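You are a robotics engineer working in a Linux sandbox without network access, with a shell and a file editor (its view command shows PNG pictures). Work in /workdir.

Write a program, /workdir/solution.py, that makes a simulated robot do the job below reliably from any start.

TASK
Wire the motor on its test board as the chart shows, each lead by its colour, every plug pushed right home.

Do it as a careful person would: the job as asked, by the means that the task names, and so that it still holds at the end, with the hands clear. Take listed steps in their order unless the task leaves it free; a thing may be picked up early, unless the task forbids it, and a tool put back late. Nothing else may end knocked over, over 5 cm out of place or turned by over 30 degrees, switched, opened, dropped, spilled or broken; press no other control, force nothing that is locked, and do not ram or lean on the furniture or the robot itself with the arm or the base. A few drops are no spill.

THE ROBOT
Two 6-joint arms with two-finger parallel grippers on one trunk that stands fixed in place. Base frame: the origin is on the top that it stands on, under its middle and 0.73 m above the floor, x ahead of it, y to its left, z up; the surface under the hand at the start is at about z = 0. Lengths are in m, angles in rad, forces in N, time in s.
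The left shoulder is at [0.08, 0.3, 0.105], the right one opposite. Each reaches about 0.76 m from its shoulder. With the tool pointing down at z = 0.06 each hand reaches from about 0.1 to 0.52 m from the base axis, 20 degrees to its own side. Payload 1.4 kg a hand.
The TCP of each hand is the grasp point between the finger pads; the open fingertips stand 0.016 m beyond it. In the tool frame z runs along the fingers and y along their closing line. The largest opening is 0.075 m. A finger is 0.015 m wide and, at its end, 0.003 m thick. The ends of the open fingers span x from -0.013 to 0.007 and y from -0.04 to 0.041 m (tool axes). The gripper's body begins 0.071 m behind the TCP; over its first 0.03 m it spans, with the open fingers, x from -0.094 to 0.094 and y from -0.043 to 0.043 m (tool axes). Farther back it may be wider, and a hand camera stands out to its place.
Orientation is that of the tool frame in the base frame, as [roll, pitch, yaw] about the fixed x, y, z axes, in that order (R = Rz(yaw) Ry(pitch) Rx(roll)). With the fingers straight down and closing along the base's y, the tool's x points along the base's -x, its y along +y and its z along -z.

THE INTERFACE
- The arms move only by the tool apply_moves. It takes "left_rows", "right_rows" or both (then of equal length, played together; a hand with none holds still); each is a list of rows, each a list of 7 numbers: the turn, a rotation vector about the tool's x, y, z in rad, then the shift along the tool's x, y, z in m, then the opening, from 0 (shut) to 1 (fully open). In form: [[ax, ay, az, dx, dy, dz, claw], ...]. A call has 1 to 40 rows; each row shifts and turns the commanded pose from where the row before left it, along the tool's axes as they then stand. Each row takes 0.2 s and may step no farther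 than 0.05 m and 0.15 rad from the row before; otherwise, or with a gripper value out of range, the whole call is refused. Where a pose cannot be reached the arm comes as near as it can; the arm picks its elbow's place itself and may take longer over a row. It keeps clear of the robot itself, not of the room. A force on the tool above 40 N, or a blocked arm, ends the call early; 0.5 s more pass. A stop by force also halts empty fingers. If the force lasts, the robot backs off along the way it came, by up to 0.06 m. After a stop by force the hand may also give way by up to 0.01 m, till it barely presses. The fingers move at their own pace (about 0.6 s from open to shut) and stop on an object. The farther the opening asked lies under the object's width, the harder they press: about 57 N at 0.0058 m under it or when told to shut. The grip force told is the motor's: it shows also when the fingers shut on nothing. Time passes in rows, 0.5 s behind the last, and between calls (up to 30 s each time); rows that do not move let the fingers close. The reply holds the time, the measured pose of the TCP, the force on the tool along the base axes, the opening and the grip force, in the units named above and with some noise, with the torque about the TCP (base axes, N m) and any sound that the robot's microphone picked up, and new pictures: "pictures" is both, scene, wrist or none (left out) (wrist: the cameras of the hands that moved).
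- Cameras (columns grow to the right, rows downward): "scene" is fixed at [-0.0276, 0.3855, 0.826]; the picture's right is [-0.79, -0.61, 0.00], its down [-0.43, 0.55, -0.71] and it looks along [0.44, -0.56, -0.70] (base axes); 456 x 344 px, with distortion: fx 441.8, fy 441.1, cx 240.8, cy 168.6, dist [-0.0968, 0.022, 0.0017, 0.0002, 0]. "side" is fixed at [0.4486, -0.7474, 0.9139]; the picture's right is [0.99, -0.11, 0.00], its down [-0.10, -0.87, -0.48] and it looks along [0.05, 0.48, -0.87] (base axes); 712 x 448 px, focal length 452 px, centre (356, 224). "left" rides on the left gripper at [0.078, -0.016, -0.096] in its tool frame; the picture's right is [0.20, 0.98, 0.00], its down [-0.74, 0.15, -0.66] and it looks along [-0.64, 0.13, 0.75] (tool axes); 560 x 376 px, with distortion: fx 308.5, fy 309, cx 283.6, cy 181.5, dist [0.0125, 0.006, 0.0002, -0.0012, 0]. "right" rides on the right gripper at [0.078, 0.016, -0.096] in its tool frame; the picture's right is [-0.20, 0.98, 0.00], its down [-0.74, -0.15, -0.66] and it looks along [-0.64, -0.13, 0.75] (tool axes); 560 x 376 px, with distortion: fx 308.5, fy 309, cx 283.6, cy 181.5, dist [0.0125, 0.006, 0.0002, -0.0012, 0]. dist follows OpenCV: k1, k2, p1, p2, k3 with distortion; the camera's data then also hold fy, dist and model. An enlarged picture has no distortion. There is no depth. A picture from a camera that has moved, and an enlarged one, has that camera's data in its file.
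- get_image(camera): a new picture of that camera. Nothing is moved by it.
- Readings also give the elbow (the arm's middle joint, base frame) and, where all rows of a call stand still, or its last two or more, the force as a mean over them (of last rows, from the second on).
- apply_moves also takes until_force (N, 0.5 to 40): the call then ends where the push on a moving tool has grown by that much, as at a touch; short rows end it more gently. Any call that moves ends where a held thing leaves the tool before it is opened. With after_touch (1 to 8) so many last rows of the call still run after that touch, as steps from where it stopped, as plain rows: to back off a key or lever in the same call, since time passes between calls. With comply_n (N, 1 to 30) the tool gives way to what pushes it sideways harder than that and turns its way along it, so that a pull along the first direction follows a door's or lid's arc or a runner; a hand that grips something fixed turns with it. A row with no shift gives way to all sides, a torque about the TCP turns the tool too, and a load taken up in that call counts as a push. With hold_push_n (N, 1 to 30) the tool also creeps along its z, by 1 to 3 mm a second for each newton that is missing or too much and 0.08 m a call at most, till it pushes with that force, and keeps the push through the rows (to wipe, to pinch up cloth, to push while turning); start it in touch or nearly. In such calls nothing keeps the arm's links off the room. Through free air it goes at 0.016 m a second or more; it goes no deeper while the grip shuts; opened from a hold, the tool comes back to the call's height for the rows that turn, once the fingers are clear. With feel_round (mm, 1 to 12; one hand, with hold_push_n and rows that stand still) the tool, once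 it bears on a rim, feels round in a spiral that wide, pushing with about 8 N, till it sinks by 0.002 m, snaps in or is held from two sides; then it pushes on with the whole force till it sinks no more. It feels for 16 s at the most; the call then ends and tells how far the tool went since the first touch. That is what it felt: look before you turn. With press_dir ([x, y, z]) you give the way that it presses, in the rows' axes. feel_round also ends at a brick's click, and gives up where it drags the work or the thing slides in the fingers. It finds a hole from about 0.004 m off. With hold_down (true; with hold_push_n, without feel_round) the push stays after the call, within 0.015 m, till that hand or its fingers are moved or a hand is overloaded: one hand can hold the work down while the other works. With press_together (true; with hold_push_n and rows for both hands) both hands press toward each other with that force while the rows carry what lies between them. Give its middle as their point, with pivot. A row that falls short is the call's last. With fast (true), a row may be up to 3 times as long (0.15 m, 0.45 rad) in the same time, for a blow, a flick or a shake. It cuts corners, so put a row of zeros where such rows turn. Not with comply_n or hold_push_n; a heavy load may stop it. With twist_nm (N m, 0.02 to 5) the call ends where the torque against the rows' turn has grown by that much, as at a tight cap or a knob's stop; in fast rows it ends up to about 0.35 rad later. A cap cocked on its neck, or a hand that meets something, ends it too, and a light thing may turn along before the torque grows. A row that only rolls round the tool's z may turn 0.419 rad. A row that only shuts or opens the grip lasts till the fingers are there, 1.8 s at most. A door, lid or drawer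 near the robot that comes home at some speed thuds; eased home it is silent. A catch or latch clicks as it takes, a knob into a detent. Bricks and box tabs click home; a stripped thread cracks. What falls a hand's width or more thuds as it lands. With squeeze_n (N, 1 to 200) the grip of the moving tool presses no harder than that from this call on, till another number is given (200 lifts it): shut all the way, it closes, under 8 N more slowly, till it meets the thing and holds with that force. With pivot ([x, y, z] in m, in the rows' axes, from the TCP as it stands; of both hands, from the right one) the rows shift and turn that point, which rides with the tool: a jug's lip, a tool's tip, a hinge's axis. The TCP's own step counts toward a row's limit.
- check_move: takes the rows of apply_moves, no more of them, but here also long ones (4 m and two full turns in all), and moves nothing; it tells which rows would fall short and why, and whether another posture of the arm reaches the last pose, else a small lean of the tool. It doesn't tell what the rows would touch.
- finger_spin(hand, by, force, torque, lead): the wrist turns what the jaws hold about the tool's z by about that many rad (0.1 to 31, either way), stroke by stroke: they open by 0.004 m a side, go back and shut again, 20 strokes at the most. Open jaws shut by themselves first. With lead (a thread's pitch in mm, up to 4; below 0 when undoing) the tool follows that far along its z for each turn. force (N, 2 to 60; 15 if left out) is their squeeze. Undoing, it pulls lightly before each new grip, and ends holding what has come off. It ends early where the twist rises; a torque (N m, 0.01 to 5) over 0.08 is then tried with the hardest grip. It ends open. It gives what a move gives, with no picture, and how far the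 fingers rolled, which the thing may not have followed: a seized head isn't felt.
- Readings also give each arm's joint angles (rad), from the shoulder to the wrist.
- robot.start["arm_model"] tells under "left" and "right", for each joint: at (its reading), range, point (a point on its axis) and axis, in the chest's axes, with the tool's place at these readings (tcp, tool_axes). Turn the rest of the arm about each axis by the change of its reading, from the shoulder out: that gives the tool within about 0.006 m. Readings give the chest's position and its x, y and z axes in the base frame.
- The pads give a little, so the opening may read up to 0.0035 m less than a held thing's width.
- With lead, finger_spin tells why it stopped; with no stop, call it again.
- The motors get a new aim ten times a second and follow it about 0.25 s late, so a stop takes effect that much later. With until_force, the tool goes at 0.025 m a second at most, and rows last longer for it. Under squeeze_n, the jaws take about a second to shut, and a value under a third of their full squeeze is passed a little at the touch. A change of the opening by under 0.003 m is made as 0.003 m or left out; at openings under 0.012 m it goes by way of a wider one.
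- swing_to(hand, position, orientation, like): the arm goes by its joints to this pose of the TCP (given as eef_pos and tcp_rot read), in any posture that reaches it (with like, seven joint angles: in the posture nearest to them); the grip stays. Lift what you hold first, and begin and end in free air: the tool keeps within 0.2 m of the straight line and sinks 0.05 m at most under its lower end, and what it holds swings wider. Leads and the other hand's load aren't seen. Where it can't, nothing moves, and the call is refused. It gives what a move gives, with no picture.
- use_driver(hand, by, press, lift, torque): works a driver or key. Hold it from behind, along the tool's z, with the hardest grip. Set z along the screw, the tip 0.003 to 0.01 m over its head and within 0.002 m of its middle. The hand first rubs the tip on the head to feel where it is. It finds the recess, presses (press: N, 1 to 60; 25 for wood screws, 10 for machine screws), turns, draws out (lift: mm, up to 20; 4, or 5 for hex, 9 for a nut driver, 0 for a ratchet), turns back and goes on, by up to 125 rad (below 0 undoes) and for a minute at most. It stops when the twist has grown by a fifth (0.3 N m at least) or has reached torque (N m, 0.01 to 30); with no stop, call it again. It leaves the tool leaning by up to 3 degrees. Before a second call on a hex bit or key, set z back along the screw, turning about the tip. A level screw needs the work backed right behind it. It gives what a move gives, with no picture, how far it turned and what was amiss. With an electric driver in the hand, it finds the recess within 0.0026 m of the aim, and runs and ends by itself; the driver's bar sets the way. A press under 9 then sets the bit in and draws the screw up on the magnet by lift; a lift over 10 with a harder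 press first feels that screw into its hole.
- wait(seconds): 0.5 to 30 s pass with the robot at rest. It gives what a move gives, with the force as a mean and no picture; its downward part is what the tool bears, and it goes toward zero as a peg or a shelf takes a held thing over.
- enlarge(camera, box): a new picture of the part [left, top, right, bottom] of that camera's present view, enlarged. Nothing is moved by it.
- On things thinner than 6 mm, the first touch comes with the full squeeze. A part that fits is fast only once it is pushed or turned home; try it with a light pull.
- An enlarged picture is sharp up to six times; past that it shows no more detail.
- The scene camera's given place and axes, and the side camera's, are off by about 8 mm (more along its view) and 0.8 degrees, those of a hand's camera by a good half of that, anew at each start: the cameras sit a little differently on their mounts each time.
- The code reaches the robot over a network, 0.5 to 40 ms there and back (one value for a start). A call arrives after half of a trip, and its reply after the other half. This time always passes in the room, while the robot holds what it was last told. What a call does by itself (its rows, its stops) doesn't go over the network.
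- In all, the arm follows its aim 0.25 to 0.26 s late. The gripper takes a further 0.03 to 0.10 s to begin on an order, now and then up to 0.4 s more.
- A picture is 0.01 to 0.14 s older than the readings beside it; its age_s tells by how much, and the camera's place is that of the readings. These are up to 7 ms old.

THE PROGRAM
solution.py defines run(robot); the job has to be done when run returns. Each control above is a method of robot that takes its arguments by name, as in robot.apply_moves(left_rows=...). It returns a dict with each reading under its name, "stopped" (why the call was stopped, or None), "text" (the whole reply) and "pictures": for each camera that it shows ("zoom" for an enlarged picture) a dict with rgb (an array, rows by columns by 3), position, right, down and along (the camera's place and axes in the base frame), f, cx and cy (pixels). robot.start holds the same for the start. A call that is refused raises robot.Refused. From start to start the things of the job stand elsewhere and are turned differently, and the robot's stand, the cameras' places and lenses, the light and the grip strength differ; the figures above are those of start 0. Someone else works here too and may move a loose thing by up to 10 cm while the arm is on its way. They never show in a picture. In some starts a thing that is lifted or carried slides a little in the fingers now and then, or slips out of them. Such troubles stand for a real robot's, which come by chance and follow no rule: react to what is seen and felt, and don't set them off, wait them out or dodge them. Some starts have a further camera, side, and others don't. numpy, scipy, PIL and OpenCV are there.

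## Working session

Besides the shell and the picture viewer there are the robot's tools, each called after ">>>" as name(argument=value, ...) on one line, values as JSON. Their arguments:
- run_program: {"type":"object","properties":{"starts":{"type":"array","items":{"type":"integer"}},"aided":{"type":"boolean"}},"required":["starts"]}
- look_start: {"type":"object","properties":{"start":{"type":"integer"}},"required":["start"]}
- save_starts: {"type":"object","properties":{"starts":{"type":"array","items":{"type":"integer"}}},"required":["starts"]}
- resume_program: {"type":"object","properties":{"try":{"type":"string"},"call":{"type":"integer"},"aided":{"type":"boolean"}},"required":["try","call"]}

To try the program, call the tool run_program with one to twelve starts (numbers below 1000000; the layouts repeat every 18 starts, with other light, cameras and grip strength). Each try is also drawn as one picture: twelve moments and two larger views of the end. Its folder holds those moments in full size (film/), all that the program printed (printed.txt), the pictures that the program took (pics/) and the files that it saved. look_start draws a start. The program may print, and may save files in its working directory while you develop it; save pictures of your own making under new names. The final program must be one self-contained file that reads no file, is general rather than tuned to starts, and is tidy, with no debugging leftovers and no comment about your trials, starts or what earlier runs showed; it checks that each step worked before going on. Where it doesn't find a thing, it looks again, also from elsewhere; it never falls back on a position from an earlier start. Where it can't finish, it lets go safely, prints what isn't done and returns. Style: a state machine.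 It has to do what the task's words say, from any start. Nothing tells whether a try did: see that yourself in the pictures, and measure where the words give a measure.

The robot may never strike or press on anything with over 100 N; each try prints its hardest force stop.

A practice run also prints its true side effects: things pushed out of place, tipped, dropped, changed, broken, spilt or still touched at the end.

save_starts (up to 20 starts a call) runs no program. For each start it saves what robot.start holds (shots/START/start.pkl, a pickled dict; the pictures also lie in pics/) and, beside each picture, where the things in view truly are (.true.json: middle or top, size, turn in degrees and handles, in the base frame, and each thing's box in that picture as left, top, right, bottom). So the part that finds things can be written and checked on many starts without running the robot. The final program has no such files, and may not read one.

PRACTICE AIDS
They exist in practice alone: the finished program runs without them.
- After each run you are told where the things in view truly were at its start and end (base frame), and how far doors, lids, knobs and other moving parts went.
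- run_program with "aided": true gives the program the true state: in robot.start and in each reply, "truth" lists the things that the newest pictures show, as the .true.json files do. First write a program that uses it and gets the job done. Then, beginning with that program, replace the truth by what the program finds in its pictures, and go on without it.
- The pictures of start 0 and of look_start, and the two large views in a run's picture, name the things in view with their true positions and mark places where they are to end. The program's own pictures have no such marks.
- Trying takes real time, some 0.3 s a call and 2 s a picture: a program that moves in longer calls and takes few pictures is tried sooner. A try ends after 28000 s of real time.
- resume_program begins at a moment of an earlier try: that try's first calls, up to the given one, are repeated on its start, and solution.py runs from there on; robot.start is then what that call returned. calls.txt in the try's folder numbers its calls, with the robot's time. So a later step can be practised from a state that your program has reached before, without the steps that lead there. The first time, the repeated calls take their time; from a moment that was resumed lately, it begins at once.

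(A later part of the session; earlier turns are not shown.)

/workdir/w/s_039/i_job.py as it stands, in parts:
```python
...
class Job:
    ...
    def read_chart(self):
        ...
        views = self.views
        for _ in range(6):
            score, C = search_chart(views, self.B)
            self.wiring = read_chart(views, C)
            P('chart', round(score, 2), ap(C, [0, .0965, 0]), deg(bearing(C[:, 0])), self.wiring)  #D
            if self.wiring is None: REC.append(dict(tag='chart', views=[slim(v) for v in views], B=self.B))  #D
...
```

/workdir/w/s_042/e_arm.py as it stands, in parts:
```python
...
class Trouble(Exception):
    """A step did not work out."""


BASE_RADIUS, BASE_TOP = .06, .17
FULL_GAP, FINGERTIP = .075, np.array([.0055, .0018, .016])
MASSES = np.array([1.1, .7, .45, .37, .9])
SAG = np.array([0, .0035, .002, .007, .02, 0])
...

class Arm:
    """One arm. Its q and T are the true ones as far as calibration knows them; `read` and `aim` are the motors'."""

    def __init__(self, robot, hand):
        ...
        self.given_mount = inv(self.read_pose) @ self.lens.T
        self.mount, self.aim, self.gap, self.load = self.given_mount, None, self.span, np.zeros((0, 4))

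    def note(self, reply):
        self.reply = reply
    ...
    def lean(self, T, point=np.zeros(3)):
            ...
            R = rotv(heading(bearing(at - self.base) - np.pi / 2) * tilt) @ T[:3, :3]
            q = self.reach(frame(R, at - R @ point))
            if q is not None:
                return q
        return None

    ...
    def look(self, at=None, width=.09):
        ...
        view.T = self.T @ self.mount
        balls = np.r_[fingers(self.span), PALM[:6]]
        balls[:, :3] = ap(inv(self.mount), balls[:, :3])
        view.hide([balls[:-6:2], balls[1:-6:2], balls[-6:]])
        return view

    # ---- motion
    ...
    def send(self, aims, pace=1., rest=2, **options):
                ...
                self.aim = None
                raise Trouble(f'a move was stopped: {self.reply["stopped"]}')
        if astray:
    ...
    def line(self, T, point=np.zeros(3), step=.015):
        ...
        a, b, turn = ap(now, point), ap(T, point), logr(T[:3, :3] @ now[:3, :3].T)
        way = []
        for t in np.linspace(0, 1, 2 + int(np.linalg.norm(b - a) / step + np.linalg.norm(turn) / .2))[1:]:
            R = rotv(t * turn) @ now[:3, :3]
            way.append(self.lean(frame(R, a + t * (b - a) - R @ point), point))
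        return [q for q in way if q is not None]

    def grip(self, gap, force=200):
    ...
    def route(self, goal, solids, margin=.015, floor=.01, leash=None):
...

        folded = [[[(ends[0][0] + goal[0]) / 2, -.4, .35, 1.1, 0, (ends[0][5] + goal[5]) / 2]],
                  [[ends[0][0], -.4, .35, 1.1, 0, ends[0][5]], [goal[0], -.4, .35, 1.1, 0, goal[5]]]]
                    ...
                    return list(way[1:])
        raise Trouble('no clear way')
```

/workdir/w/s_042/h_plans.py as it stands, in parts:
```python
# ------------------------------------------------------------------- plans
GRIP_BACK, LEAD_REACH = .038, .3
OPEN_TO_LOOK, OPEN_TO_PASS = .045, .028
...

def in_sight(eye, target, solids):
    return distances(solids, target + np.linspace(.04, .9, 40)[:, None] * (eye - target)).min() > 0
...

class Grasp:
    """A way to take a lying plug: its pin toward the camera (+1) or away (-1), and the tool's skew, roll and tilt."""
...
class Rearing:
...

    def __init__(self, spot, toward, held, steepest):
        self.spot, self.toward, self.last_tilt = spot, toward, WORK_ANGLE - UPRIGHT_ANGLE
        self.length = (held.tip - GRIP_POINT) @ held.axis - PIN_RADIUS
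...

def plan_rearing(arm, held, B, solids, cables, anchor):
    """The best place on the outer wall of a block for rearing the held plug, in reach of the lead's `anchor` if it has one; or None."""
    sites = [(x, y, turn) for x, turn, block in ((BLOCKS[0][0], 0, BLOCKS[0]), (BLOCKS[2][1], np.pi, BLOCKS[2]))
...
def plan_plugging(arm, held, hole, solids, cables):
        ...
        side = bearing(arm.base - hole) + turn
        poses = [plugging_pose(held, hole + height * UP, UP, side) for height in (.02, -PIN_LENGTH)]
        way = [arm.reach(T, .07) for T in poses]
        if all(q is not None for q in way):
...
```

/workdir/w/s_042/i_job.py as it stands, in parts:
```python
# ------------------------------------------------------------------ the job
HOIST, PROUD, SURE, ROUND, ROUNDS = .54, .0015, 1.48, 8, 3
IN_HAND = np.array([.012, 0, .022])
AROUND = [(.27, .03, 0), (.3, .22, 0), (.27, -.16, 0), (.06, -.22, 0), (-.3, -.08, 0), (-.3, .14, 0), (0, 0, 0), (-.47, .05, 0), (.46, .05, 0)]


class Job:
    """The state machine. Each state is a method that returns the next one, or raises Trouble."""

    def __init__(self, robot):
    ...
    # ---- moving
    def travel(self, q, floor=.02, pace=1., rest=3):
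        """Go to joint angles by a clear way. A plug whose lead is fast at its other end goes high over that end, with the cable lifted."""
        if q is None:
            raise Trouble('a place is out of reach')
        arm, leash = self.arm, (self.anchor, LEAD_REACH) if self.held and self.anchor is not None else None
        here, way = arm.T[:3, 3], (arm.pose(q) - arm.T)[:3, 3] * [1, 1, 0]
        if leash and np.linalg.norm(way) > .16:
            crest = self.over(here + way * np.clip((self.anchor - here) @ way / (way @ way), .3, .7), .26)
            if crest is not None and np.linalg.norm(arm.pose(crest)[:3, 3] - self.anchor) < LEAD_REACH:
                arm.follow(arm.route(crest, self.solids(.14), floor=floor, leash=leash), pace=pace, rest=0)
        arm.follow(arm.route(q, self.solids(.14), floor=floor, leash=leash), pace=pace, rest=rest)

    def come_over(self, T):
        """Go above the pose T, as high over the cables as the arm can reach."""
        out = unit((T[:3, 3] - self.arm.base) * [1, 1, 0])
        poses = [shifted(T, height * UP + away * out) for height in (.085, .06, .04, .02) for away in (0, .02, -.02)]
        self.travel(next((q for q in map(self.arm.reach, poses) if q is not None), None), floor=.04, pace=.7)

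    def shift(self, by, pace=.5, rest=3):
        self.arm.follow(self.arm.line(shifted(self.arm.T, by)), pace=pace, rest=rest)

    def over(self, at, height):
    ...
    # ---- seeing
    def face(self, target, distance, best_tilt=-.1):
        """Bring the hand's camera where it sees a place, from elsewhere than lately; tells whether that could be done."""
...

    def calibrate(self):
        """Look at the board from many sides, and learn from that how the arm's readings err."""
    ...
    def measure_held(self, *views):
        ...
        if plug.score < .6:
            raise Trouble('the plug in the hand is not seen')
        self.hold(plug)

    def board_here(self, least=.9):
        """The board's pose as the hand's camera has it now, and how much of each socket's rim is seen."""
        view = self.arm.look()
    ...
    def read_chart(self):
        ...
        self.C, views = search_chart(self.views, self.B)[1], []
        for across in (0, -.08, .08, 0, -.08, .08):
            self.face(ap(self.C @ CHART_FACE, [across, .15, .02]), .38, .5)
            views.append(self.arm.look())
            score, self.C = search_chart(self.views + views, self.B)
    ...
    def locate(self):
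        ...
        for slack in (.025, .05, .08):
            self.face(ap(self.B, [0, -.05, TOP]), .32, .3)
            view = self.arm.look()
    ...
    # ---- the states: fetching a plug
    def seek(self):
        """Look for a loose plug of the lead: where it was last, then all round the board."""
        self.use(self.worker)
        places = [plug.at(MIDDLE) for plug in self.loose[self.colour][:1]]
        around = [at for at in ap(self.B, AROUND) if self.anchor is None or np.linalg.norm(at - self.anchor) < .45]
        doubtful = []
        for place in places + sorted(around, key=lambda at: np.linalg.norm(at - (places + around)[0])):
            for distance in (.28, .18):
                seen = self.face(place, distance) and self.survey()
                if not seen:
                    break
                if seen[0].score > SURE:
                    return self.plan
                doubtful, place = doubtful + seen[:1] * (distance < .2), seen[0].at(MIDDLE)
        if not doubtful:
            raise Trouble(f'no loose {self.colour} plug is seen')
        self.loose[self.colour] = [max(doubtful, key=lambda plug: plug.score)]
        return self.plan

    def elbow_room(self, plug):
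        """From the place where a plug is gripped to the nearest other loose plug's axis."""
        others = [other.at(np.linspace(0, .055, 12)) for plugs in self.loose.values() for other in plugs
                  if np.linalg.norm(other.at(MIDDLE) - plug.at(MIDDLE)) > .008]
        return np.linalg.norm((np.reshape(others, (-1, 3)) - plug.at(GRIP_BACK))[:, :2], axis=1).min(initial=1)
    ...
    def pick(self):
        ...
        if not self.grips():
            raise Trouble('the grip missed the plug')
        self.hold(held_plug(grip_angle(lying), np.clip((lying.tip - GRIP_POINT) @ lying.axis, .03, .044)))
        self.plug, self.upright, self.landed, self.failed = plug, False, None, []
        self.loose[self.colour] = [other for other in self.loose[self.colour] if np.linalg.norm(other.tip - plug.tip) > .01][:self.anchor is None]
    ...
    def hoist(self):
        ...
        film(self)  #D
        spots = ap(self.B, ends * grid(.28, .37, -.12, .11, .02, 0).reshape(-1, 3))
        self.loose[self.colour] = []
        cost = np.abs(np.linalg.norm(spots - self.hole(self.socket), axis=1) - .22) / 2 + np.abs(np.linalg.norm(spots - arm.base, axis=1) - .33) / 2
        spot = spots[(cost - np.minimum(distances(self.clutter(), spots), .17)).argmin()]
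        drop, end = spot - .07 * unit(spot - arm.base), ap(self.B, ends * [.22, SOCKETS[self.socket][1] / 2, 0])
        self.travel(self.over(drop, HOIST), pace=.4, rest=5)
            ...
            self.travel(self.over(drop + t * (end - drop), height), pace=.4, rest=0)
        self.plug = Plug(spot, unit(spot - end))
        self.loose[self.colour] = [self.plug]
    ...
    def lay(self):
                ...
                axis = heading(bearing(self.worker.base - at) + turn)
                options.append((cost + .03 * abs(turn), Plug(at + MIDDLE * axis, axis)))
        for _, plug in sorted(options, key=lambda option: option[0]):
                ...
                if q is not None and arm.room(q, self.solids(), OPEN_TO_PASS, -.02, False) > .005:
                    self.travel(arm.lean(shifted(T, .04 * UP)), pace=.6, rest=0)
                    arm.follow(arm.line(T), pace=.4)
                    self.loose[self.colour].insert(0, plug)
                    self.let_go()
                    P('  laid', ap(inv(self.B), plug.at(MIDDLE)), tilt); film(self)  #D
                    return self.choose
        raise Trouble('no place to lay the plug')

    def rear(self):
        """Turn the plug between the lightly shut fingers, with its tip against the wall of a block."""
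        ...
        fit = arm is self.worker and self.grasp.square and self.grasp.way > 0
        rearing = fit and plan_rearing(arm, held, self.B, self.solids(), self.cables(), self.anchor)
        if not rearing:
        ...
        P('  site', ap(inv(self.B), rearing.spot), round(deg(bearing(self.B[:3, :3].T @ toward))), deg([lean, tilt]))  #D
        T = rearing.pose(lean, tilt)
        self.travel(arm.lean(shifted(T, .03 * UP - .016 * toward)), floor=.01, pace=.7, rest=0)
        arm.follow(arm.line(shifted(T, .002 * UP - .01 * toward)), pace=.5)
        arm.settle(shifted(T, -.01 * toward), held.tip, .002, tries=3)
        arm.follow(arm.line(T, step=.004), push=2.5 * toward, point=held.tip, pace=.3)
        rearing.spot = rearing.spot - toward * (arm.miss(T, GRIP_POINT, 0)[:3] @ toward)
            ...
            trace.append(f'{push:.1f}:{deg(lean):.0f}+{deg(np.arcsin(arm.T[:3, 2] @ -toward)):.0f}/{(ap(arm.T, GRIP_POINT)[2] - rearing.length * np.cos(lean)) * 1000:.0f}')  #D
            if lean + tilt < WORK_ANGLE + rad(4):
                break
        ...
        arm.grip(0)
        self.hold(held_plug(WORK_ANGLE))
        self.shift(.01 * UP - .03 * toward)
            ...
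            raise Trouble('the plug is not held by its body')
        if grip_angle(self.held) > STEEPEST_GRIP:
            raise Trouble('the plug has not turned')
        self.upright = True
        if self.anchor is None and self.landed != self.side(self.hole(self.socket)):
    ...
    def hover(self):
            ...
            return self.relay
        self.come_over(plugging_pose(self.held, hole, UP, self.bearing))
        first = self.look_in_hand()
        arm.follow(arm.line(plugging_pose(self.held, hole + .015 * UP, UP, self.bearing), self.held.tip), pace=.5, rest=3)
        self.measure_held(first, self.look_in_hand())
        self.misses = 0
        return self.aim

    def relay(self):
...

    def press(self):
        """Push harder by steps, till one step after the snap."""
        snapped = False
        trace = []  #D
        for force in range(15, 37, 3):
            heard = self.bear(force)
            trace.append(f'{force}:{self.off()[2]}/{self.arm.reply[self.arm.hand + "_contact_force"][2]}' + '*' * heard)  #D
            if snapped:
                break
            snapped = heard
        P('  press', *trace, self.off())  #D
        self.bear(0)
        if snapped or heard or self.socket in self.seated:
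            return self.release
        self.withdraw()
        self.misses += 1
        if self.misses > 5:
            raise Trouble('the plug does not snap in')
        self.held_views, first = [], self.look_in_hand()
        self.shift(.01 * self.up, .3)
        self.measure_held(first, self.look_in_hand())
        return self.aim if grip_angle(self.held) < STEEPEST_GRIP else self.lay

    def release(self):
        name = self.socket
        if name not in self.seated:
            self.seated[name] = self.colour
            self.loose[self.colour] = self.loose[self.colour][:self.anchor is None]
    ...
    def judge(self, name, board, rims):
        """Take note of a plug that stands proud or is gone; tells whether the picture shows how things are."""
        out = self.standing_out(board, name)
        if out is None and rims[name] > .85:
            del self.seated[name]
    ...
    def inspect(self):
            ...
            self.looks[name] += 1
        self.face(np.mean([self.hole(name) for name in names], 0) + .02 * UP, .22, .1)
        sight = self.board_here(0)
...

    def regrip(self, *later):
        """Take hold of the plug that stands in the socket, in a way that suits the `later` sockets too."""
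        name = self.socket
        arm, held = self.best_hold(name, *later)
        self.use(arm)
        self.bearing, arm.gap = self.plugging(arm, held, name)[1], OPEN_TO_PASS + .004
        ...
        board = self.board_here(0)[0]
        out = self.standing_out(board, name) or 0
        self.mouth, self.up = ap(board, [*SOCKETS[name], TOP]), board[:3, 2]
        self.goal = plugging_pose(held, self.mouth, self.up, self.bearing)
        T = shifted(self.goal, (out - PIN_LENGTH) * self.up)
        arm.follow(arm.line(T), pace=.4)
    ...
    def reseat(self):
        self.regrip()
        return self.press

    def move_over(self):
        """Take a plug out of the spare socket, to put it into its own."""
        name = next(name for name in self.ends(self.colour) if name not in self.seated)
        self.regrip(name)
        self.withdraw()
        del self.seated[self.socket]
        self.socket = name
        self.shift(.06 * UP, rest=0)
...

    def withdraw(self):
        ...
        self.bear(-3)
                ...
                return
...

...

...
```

```bash
cd /workdir; cat > w/t23.py <<'E'
exec(open('w/lib.py').read())
P=lambda *a:None
class Rb:pass
W=dict(brown=['L','U1'],blue=['N','U2'],green=['PE','E'],red=['C1','Z1'],white=['C2','Z2'])
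def job(run,call,seated):
    s=int(run.split('start')[1]);d='runs/'+run
    rb=Rb();rb.start=pickle.load(open(f'shots/{s}/start.pkl','rb'));j=Job(rb);R=load(d);r=[r for r in R if r['tag']=='seek'][0];j.B,j.C=r['B'],r['C'];j.wiring=W
    j.arm=a=j.worker=min(j.arms,key=lambda a:np.linalg.norm(a.base-j.B[:3,3]))
    for x in j.arms:x.read=np.array([np.sign(x.base[1])*.6,-.55,.35,1,0,0])
    C,A=pickle.load(open(d+'/calls.pkl','rb'));a.read=[x for x in A if x[0]<=call][-1][2]
    off=[l for l in open(d+'/log.txt') if l.startswith('cal ')][0].split('[')[1].split(']')[0];a.offset=rad(np.array(off.split(),float))
    j.seated=seated;a.span=a.gap=.015
    return j,a
if __name__=='__main__':
  for run,call,place in(('042_start11',503,(-.3,0,0)),('042_start5',424,None)):
    j,a=job(run,call,dict(U1='brown',L='brown',U2='blue'));j.take_up('blue','N')
    if place:q=vantage(a,ap(j.B,place),j.solids(.16),np.array(board_solids(j.B)+chart_solids(j.C)),[],.28,-.1);fl=.06
    else:
        ax=j.B[:3,:3]@heading(rad(-174));p=Plug(ap(j.B,[-.263,-.071,.006])+MIDDLE*ax,ax);T=Grasp(1,0,5,-5).pose(p);q=a.lean(shifted(T,-.065*T[:3,2]));fl=.02;a.gap=.045
    S=j.solids(.14);print(a.q,q,ap(inv(j.B),a.T[:3,3]),ap(inv(j.B),a.pose(q)[:3,3]))
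    for t in np.linspace(0,1,11):
        x=a.q+t*(q-a.q);b,n=a.balls(x,a.gap);D=np.array([distances(s[None],b[:,:3])-b[:,3] for s in S]);i=np.unravel_index(D.argmin(),D.shape)
        print(round(t,1),round(a.room(x,S,floor=fl),3),i,len(S),len(b),round(a.own_room(b[:n]),3))
    t=time.time()
    try:print(a.route(q,S,floor=fl))
    except Trouble as e:print(e)
    print(time.time()-t)
E
python3 w/t23.py
```

```text
[-1.1688 -0.6875  0.6496  1.4339  0.6223 -1.5959] [ 0.8287 -0.1677  0.2714  1.3673 -0.007   0.07  ] [-0.0314 -0.1026  0.1473] [-0.2826 -0.0493  0.1561]
0.0 0.007 (np.int64(38), np.int64(0)) 39 36 0.042
0.1 -0.004 (np.int64(38), np.int64(1)) 39 36 0.046
0.2 0.008 (np.int64(38), np.int64(3)) 39 36 0.052
0.3 0.01 (np.int64(37), np.int64(1)) 39 36 0.059
0.4 -0.001 (np.int64(37), np.int64(1)) 39 36 0.068
0.5 -0.004 (np.int64(37), np.int64(1)) 39 36 0.067
0.6 0.021 (np.int64(37), np.int64(3)) 39 36 0.067
0.7 0.048 (np.int64(37), np.int64(5)) 39 36 0.068
0.8 0.07 (np.int64(37), np.int64(5)) 39 36 0.07
0.9 0.074 (np.int64(37), np.int64(5)) 39 36 0.074
1.0 0.078 (np.int64(10), np.int64(1)) 39 36 0.078
no clear way
1.3753330707550049
[ 1.2997  0.3638 -0.1243  1.4687  0.2783 -1.9625] [1.2227 0.1224 0.3222 1.1819 0.1101 1.8878] [-0.2492 -0.009   0.1068] [-0.2537 -0.0635  0.0807]
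0.0 0.031 (np.int64(0), np.int64(14)) 39 36 0.228
0.1 0.022 (np.int64(0), np.int64(14)) 39 36 0.224
0.2 0.021 (np.int64(0), np.int64(14)) 39 36 0.209
0.3 0.028 (np.int64(0), np.int64(14)) 39 36 0.164
0.4 0.036 (np.int64(0), np.int64(12)) 39 36 0.131
0.5 0.026 (np.int64(0), np.int64(8)) 39 36 0.123
0.6 0.021 (np.int64(0), np.int64(8)) 39 36 0.141
0.7 0.003 (np.int64(0), np.int64(26)) 39 36 0.177
0.8 -0.018 (np.int64(0), np.int64(26)) 39 36 0.179
0.9 -0.014 (np.int64(0), np.int64(26)) 39 36 0.185
1.0 0.021 (np.int64(0), np.int64(25)) 39 36 0.172
no clear way
14.482602834701538
```

```bash
cd /workdir/w; python3 c2.py 042_start1 2322 2360 | cut -c1-150; python3 - <<'E'
import pickle,numpy as np
np.set_printoptions(precision=2,suppress=True)
C,A=pickle.load(open('../runs/042_start1/calls.pkl','rb'))
for a in A:
    if 2320<=a[0]<=2362:print(a[0],a[1],a[2])
for n,name,k,odd,r in C:
    if 2320<=n<=2362:print(n,r['left_joint angles'])
E
```

```text
2322 3  [-112.3  -80.5   70.6] 27.0 [ 3.  0. 16.] 0.0104 54.8 
2324 3  [-112.   -80.4   70.3] 26.9 [ 0.  2. 20.] 0.0104 54.4 
2326 8  [-109.7  -79.6   73.4] 28.0 [ 1.  1. -6.] 0.0104 54.8 
2327 5 200 [-110.1  -81.9   75.5] 28.0 [ 0.  0. -1.] 0.0285 0.1 
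2330 40  [-135.5 -130.3   74. ] 4.7 [-0.  1.  0.] 0.0285 0.0 
2333 40  [-135.8 -130.7   73.7] 4.2 [ 0. -0.  0.] 0.0285 0.1 
2336 29  [-135.7 -130.9   73.4] 4.2 [ 0. -0.  0.] 0.0285 0.0 
2340 swing_to  [-135.3 -130.8   73.5] 4.2 [ 1.  1. -0.] 0.0285 0.1 
2356 20  [-128.4 -133.1   84.4] -3.8 [ 0. -1. -1.] 0.0154 0.1 

2320 [ 0.18 -0.56  0.88  1.34 -0.37  1.49] [ 0.17 -0.58  0.83  1.32 -0.47  1.49]
2322 [ 0.18 -0.56  0.89  1.34 -0.36  1.49] [ 0.18 -0.58  0.84  1.31 -0.47  1.5 ]
2324 [ 0.18 -0.55  0.91  1.33 -0.35  1.5 ] [ 0.17 -0.58  0.84  1.31 -0.47  1.5 ]
2326 [ 0.18 -0.59  0.81  1.34 -0.49  1.49] [ 0.18 -0.59  0.84  1.31 -0.49  1.5 ]
2327 [ 0.18 -0.59  0.81  1.34 -0.49  1.49] [ 0.19 -0.59  0.83  1.33 -0.49  1.51]
2340 [ 0.64 -0.32  0.82  1.47 -0.44  0.89] [ 0.64 -0.32  0.82  1.47 -0.45  0.89]
2320 [-0.173, -0.585, 0.0, 2.398, 1.321, 1.098, -1.492]
2322 [-0.178, -0.579, 0.0, 2.412, 1.309, 1.098, -1.496]
2324 [-0.175, -0.579, 0.0, 2.414, 1.307, 1.1, -1.496]
2326 [-0.182, -0.586, 0.0, 2.407, 1.314, 1.08, -1.506]
2327 [-0.188, -0.593, 0.0, 2.403, 1.332, 1.08, -1.506]
2330 [-0.635, -0.332, 0.0, 2.386, 1.466, 1.124, -0.895]
2333 [-0.639, -0.325, 0.0, 2.386, 1.466, 1.126, -0.89]
2336 [-0.641, -0.325, 0.0, 2.388, 1.466, 1.126, -0.89]
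2340 [-0.639, -0.325, 0.0, 2.388, 1.466, 1.126, -0.892]
2356 [-0.333, -0.386, 0.0, 2.335, 1.466, 1.262, -0.578]
```

```bash
cd /workdir/w; cat ed.py; cat > e.py <<'E'
from ed import *
A='../s/e_arm.py';H='../s/h_plans.py';J='../s/i_job.py'
import re
def S(f,a,b):
    t=open(f).read();assert t.count(a)==1,(f,t.count(a),a[:70]);open(f,'w').write(t.replace(a,b))
def Bt(f,a,b,new):
    t=open(f).read();assert t.count(a)==1,(f,t.count(a),a[:70]);i=t.index(a);k=t.index(b,i+1);open(f,'w').write(t[:i]+new+t[k:])
# ---- arm
S(A,'''    """A step did not work out."""
''','''    """A step did not work out."""


class Stopped(Trouble):
    """The robot ended a move early."""
''')
S(A,"raise Trouble(f'a move was stopped","raise Stopped(f'a move was stopped")
S(A,'''class Arm:
''','''def explore(ends, clear):
    """A way between two sets of joint angles, from two trees of `clear` steps that grow toward each other; or None."""
    def nearest(tree, q):
        return min(tree, key=lambda way: np.linalg.norm(way[-1] - q))

    rng, trees = np.random.default_rng(0), [[[q]] for q in ends]
    low, high = np.maximum(np.minimum(*ends) - .6, [*Q_LOW[:2], ELBOW_STRAIGHT, *Q_LOW[3:]]), np.minimum(np.maximum(*ends) + .6, Q_HIGH)
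    for k in range(1200):
        aim = rng.uniform(low + .1, high - .1)
        way = nearest(trees[k % 2], aim)
        q = way[-1] + unit(aim - way[-1]) * min(np.linalg.norm(aim - way[-1]), rng.uniform(.1, .5))
        if clear(way[-1], q):
            trees[k % 2].append([*way, q])
            back = nearest(trees[1 - k % 2], q)
            if clear(q, back[-1]):
                way = [*way, q, *back[::-1]][::1 - 2 * (k % 2)]
                for i in range(len(way)):
                    del way[i + 1:max((j for j in range(i + 2, len(way)) if clear(way[i], way[j])), default=0)]
                return way
    return None


class Arm:
''')
S(A,'''        self.mount, self.aim, self.gap, self.load = self.given_mount, None, self.span, np.zeros((0, 4))
''','''        self.mount, self.aim, self.gap, self.load = self.given_mount, None, self.span, np.zeros((0, 4))
        self.screen(self.lens, .015, .006)
''')
S(A,'''        balls = np.r_[fingers(self.span), PALM[:6]]
        balls[:, :3] = ap(inv(self.mount), balls[:, :3])
        view.hide([balls[:-6:2], balls[1:-6:2], balls[-6:]])
        return view
''','''        self.screen(view, self.span)
        return view

    def screen(self, view, gap, margin=0.):
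        """Blank the hand in a picture of its own camera."""
        balls = np.r_[fingers(gap), PALM[:6]] + [0, 0, 0, margin]
        balls[:, :3] = ap(inv(self.mount), balls[:, :3])
        view.hide([balls[:-6:2], balls[1:-6:2], balls[-6:]])
''')
S(A,'''            q = self.reach(frame(R, at - R @ point))
            if q is not None:
                return q
''','''            q = self.reach(frame(R, at - R @ point))
            if q is not None and abs(wrap(q[0] - bearing(at - self.base))) < 1.2:
                return q
''')
S(A,'''        way = []
        for t in np.linspace(0, 1, 2 + int(np.linalg.norm(b - a) / step''','''        way = [self.q]
        for t in np.linspace(0, 1, 2 + int(np.linalg.norm(b - a) / step''')
S(A,'''            way.append(self.lean(frame(R, a + t * (b - a) - R @ point), point))
        return [q for q in way if q is not None]
''','''            q = self.lean(frame(R, a + t * (b - a) - R @ point), point)
            if q is not None and np.abs(q - way[-1]).max() < .5:
                way.append(q)
        return way[1:]
''')
Bt(A,'''        folded = [[[''','''        raise Trouble('no clear way')''','''        for widening in (.15, .02):
            if clear(*ends, widening):
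                return [goal]
            first, last = (exits(q, widening) for q in ends)
            folded = [[(ends[0][0] + goal[0]) / 2, -.4, .35, 1.1, 0, (ends[0][5] + goal[5]) / 2]]
            for way in sorted((np.array([ends[0], *a, *middle, *b, goal]) for a in first for b in last for middle in ([], folded)), key=length):
                if all(clear(a, b, widening) for a, b in zip(way, way[1:])):
                    return list(way[1:])
        for widening in (.05, 0, -.05):
            way = explore(ends, partial(clear, widening=widening))
            if way:
                return way[1:]
''')
# ---- plans
Bt(H,'def in_sight(','class Grasp:','''class Sight:
    """Spots that are to be seen, best from a `distance` and with the view at an `angle` to a `normal`, past some `screens`."""

    def __init__(self, spots, screens, distance, angle=0., normal=UP):
        self.spots, self.screens, self.distance, self.angle, self.normal = spots, np.array(screens), distance, angle, normal
        self.weights = np.ones(len(spots))

    def quality(self, arm, T, screened=True):
        """How well the hand's camera sees each spot when the tool has the pose T."""
        camera = T @ arm.mount
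        uv, lines = arm.lens.project(ap(inv(camera), self.spots)), camera[:3, 3] - self.spots
        plain = arm.lens.holds(uv, 30) & ~np.isnan(arm.lens.sample(uv[None])[0, :, 0])
        if screened:
            along = self.spots + np.multiply.outer(np.linspace(.06, .8, 15), lines)
            plain &= distances(self.screens, along.reshape(-1, 3)).reshape(15, -1).min(0) > 0
        far, askew = np.linalg.norm(lines, axis=1) / self.distance - 1, np.arccos(np.clip(unit(lines) @ self.normal, -1, 1)) - self.angle
        return plain * np.exp(-(far / .6) ** 2 - (askew / .9) ** 2)

    def vantage(self, arm, solids, used):
        """Joint angles for the look that shows the most, away from the eyes already `used`; None if there are none."""
        def worth(q, screened=True):
            T = arm.pose(q)
            apart = min([np.linalg.norm(ap(T, arm.mount[:3, 3]) - eye) for eye in used] + [.12])
            return self.weights @ self.quality(arm, T, screened) * (.04 + apart) / (12 + np.linalg.norm(q - arm.q))

        rng, options = np.random.default_rng(len(used)), []
        for spot in rng.choice(self.spots, 1500, p=self.weights / self.weights.sum()):
            target = spot + rng.normal(0, .12 * self.distance, 3)
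            T = camera_pose(arm, target, bearing(arm.base - target) + rng.uniform(-2, 2), rng.uniform(-.7, .9), self.distance * rng.uniform(.7, 1.5))
            options.append(arm.reach(T, .08) if T[2, 3] > .09 else None)
        options = sorted((q for q in options if q is not None), key=partial(worth, screened=False), reverse=True)
        return max(islice((q for q in options if arm.room(q, solids, OPEN_TO_LOOK) > .025), 20), key=worth, default=None)


''')
S(H,'''    def __init__(self, spot, toward, held, steepest):
        self.spot, self.toward, self.last_tilt = spot, toward, WORK_ANGLE - UPRIGHT_ANGLE''','''    def __init__(self, spot, toward, held, angle, steepest):
        self.spot, self.toward, self.last_tilt = spot, toward, angle - UPRIGHT_ANGLE''')
S(H,'''def plan_rearing(arm, held, B, solids, cables, anchor):
    """The best place on the outer wall of a block for rearing the held plug, in reach of the lead's `anchor` if it has one; or None."""''','''def plan_rearing(arm, held, angle, B, solids, cables, anchor):
    """The best place on a block's outer wall for rearing the held plug to a grip `angle`, in reach of the lead's `anchor`; or None."""''')
S(H,"held, steepest)\n            poses","held, angle, steepest)\n            poses")
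S(H,"for height in (.02, -PIN_LENGTH)]\n        way = [arm.reach(T, .07) for T in poses]","for height in (.03, -PIN_LENGTH)]\n        way = [arm.reach(T, margin) for T, margin in zip(poses, (.04, .07))]")
# ---- job
Bt(J,'AROUND =','\n\nclass Job','')
Bt(J,'    def travel(','    def come_over','''    def travel(self, q, floor=.02, pace=1., rest=3):
        """Go to joint angles by a clear way. A plug whose lead is fast at its other end stays within the cable's reach."""
        if q is None:
            raise Trouble('a place is out of reach')
        arm, leash = self.arm, (self.anchor, LEAD_REACH) if self.held and self.anchor is not None else None
        arm.follow(arm.route(q, self.solids(.14), floor=floor, leash=leash), pace=pace, rest=rest)

    def swing_over(self, goal):
        """Carry a plug over the fast end of its lead in a wide arc, so that the cable is drawn out of the board's gaps and lifted."""
        arm, start = self.arm, self.arm.T[:3, 3]
        if self.anchor is None or np.linalg.norm((goal - start)[:2]) < .16:
            return
        if not self.upright:
            start = self.anchor + (LEAD_REACH - .01) * unit((start - self.anchor) * [1, 1, 0])
        for t in (0, .15, .4, .7):
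            stops = (self.over(start + t * (goal - start), height) for height in np.arange(.38, .09, -.02))
            q = next((q for q in stops if q is not None and np.linalg.norm(arm.pose(q)[:3, 3] - self.anchor) < LEAD_REACH - .008 * (t == 0)), None)
            if q is not None and arm.room(q, self.solids(.14)) > .01:
                self.travel(q, pace=.7, rest=0)

''')
S(J,"        self.travel(next((q for q in map(self.arm.reach, poses) if q is not None), None), floor=.04, pace=.7)","        self.travel(next((q for q in map(self.arm.reach, poses) if q is not None), None), floor=.04, pace=.7)")
Bt(J,'    def face(','    def calibrate','''    def screens(self):
        return board_solids(self.B) + chart_solids(self.C)

    def face(self, sight):
        """Bring the hand's camera where it has the best sight, from elsewhere than lately; tells whether that could be done."""
        self.arm.gap = .015
        q = sight.vantage(self.arm, self.solids(.16), self.eyes)
        if q is not None:
            self.travel(q, floor=.06)
            self.eyes.append(self.arm.eye)
        return q is not None

''')
S(J,'''        for across in (0, -.08, .08, 0, -.08, .08):
            self.face(ap(self.C @ CHART_FACE, [across, .15, .02]), .38, .5)
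''','''        for _ in range(6):
            face = self.C @ CHART_FACE
            self.face(Sight(ap(face, grid(-.18, .19, .08, .25, .04, .01).reshape(-1, 3)), board_solids(self.B), .36, 0, face[:3, 2]))
''')
S(J,"self.face(ap(self.B, [0, -.05, TOP]), .32, .3)","self.face(Sight(ap(self.B, HOLES), self.screens(), .3))")
S(J,"self.face(np.mean([self.hole(name) for name in names], 0) + .02 * UP, .22, .1)","self.face(Sight(np.array([self.hole(name) + .015 * UP for name in names]), self.screens(), .19, .8))")
S(J,'''            raise Trouble('the plug in the hand is not seen')
        self.hold(plug)
''','''            raise Trouble('the plug in the hand is not seen')
        self.hold(plug)
        if grip_angle(plug) > STEEPEST_GRIP:
            raise Trouble('the plug lies across the fingers')
''')
Bt(J,'    def seek(','    def elbow_room','''    def seek(self):
        """Look for a loose plug of the lead, each time where it is the most likely to lie and has not been looked for."""
        self.use(self.worker)
        spots = ap(self.B, grid(-.45, .55, -.3, .3, .025, .12).reshape(-1, 3))
        spots = spots if self.anchor is None else spots[np.linalg.norm((spots - self.anchor)[:, :2], axis=1) < LEAD_REACH + .06]
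        sight = Sight(cast(spots, -UP + 0 * spots, np.array(board_solids(self.B))) + .01 * UP, self.screens(), .27)
        for plug in self.loose[self.colour]:
            sight.weights += 40 * np.exp(-(np.linalg.norm(sight.spots - plug.at(MIDDLE), axis=1) / .08) ** 2)
        doubtful = []
        for _ in range(12):
            seen = self.face(sight) and self.survey()
            sight.weights *= 1 - ramp(sight.quality(self.arm, self.arm.T), 0, .4) * .9
            if seen and seen[0].score < SURE and all(np.linalg.norm(seen[0].tip - plug.tip) > .02 for plug in doubtful):
                seen = self.face(Sight(seen[0].at(np.array([0, .03, .06])) + .004 * UP, self.screens(), .18)) and self.survey()
                doubtful += seen[:1] if seen else []
            if seen and seen[0].score > SURE:
                return self.plan
        if not doubtful:
            raise Trouble(f'no loose {self.colour} plug is seen')
        self.loose[self.colour] = [max(doubtful, key=lambda plug: plug.score)]
        return self.plan

''')
Bt(J,"        spots = ap(self.B, ends * grid(.28","        drop, end =",'''        spots, hole = ap(self.B, ends * grid(.24, .37, -.24, .11, .02, 0).reshape(-1, 3)), self.hole(self.socket) * [1, 1, 0]
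        self.loose[self.colour], clutter = [], self.clutter()
        dragged = hole + TRAILING * unit(spots - hole)
        cost = np.linalg.norm(spots - dragged, axis=1) / 2 + np.abs(np.linalg.norm(spots - arm.base, axis=1) - .33) / 2
        best = (cost - np.minimum(distances(clutter, spots), .12) - np.minimum(distances(clutter, dragged), .1) +
                3 * np.maximum(.24 - np.linalg.norm(dragged - arm.base, axis=1), 0)).argmin()
        spot = spots[best]
''')
S(J,"        self.loose[self.colour], clutter = [], self.clutter()\n","        self.loose[self.colour] = []\n        clutter = self.clutter()\n")
S(J,"drop, end = spot - .07 * unit(spot - arm.base), ap(self.B, ends * [.22, SOCKETS[self.socket][1] / 2, 0])","drop, end = spot - .07 * unit(spot - arm.base), spot + .09 * unit(hole - spot)")
S(J,"self.plug = Plug(spot, unit(spot - end))","self.plug = Plug(dragged[best], unit(spot - end))")
S(J,"HOIST, PROUD, SURE, ROUND, ROUNDS = .54,","HOIST, TRAILING, PROUD, SURE, ROUND, ROUNDS = .54, .23,")
S(J,"                options.append((cost + .03 * abs(turn), Plug(at + MIDDLE * axis, axis)))","""                bent = 0 if self.anchor is None else abs(wrap(bearing(axis) - bearing(at - self.anchor)))
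                options.append((cost + .03 * abs(turn) + .08 * bent, Plug(at + MIDDLE * axis, axis)))""")
S(J,"                    self.travel(arm.lean(shifted(T, .04 * UP)), pace=.6, rest=0)","                    self.swing_over(T[:3, 3])\n                    self.travel(arm.lean(shifted(T, .04 * UP)), pace=.6, rest=0)")
S(J,"        rearing = fit and plan_rearing(arm, held, self.B,","""        best, hold = self.best_hold(self.socket)
        angle = min(grip_angle(hold), WORK_ANGLE) if best is arm else WORK_ANGLE
        rearing = fit and plan_rearing(arm, held, angle, self.B,""")
S(J,"        T = rearing.pose(lean, tilt)\n","        T = rearing.pose(lean, tilt)\n        self.swing_over(rearing.spot)\n")
S(J,"        arm.settle(shifted(T, -.01 * toward), held.tip, .002, tries=3)\n","        if arm.settle(shifted(T, -.01 * toward), held.tip, .002, tries=3) > .02:\n            raise Trouble('the hand is held back')\n")
S(J,"if lean + tilt < WORK_ANGLE + rad(4):","if lean + tilt < angle + rad(4):")
S(J,"self.hold(held_plug(WORK_ANGLE))","self.hold(held_plug(angle))")
S(J,"""        if grip_angle(self.held) > STEEPEST_GRIP:
            raise Trouble('the plug has not turned')
""","")
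S(J,"""        self.come_over(plugging_pose(self.held, hole, UP, self.bearing))
        first = self.look_in_hand()
""","""        self.swing_over(hole)
        self.come_over(plugging_pose(self.held, hole, UP, self.bearing))
        first, angle = self.look_in_hand(), grip_angle(self.held)
""")
S(J,"""        self.misses = 0
        return self.aim
""","""        self.misses = 0
        return self.aim if abs(grip_angle(self.held) - angle) < rad(6) else self.hover
""")
Bt(J,'    def press(','    def release','''    def press(self):
        """Push harder by steps, till one step after the snap or till the robot ends the push."""
        snapped = False
        trace = []  #D
        try:
            for force in range(15, 37, 3):
                before, snapped = snapped, self.bear(force) or snapped
                trace.append(f'{force}:{self.off()[2]}/{self.arm.reply[self.arm.hand + "_contact_force"][2]}' + '*' * snapped)  #D
                if before:
                    break
        except Stopped:
            P('  STOPPED')  #D
            snapped = self.depth() > .0065
        P('  press', *trace, self.off())  #D
        self.bear(0)
        if snapped or self.socket in self.seated:
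            return self.release
        self.withdraw()
        self.misses += 1
        if self.misses > 5:
            raise Trouble('the plug does not snap in')
        self.held_views, first = [], self.look_in_hand()
        self.shift(.01 * self.up, .3)
        self.measure_held(first, self.look_in_hand())
        return self.aim

''')
S(J,'''    def regrip(self, *later):
        """Take hold of the plug that stands in the socket, in a way that suits the `later` sockets too."""
        name = self.socket
        arm, held = self.best_hold(name, *later)
''','''    def regrip(self, back, *later):
        """Take hold of the plug that stands in the socket, so far `back` from its tip and in a way that suits the `later` sockets too."""
        name = self.socket
        arm, held = self.best_hold(name, *later)
        held = held_plug(grip_angle(held), back)
''')
S(J,"        out = self.standing_out(board, name) or 0\n","        out = self.standing_out(board, name)\n")
S(J,"(out - PIN_LENGTH) * self.up","((out or 0) - PIN_LENGTH) * self.up")
S(J,"""            raise Trouble('the grip missed the plug')
        self.held_views = []
""","""            if out is None:
                del self.seated[name]
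            raise Trouble('the grip missed the plug')
        self.held_views, self.upright = [], True
""")
S(J,"        self.regrip()\n        return self.press","        self.regrip(GRIP_BACK)\n        return self.press")
S(J,"        self.regrip(name)\n        self.withdraw()\n        del self.seated[self.socket]\n","        self.regrip(DEEP_GRIP, name)\n        self.withdraw()\n")
S(J,"        self.regrip()\n        self.withdraw()\n        del self.seated[self.socket]\n        self.anchor, self.upright, self.landed, self.setbacks = None, True,","        self.regrip(DEEP_GRIP)\n        self.withdraw()\n        self.anchor, self.landed, self.setbacks = None,")
S(H,"GRIP_BACK, LEAD_REACH = .038, .3","GRIP_BACK, DEEP_GRIP, LEAD_REACH = .038, .033, .3")
Bt(J,'    def withdraw(','    def unplug','''    def withdraw(self):
        """Pull the held plug, harder by steps, till its pin is clear of the socket."""
        for force in range(3, 37, 3):
            self.bear(-force)
            P('  pull', force, self.off(), self.arm.span)  #D
            if self.depth() < .002:
                break
        clear = self.depth() < .002 and self.grips()
        self.bear(0)
        if not clear:
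            self.seated[self.socket] = self.colour
            self.proud.add(self.socket)
            raise Trouble('the plug is not drawn')
        self.seated.pop(self.socket, None)
        self.arm.follow(self.arm.line(shifted(self.goal, .015 * self.up), self.held.tip), pace=.4)

''')
S(J,'''        self.let_go()
        return self.choose

    def finish''','''        self.let_go()
        if self.socket in self.seated:
            self.judge(self.socket, *self.board_here(0))
        return self.choose

    def finish''')
S(J,"    def recover(self, state):","    def recover(self, state, why):")
S(J,"self.move_over, self.unplug) or bool(self.arm.reply.get('stopped'))","self.move_over, self.unplug)\n        self.shaken |= isinstance(why, Stopped) and state != self.locate")
S(J,"job.recover(state)","job.recover(state, why)")
E
python3 e.py; head -14 ../s/a_geo.py
```

```text
def sub(f,a,b,n=1):
    f='/workdir/'+f;s=open(f).read();assert s.count(a)>=1,(f,a);open(f,'w').write(s.replace(a,b) if n==0 else s.replace(a,b,n))
def between(f,a,b,new):
    f='/workdir/'+f;s=open(f).read();i=s.index(a);j=s.index(b,i+1) if b else len(s);open(f,'w').write(s[:i]+new+s[j:])
from contextlib import suppress
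from itertools import product

import numpy as np
import cv2
from scipy import ndimage as ndi
from scipy.optimize import least_squares
from scipy.spatial.transform import Rotation as Rot

UP = np.array([0., 0., 1.])
rad, deg = np.radians, np.degrees


# ---------------------------------------------------------------- geometry
```

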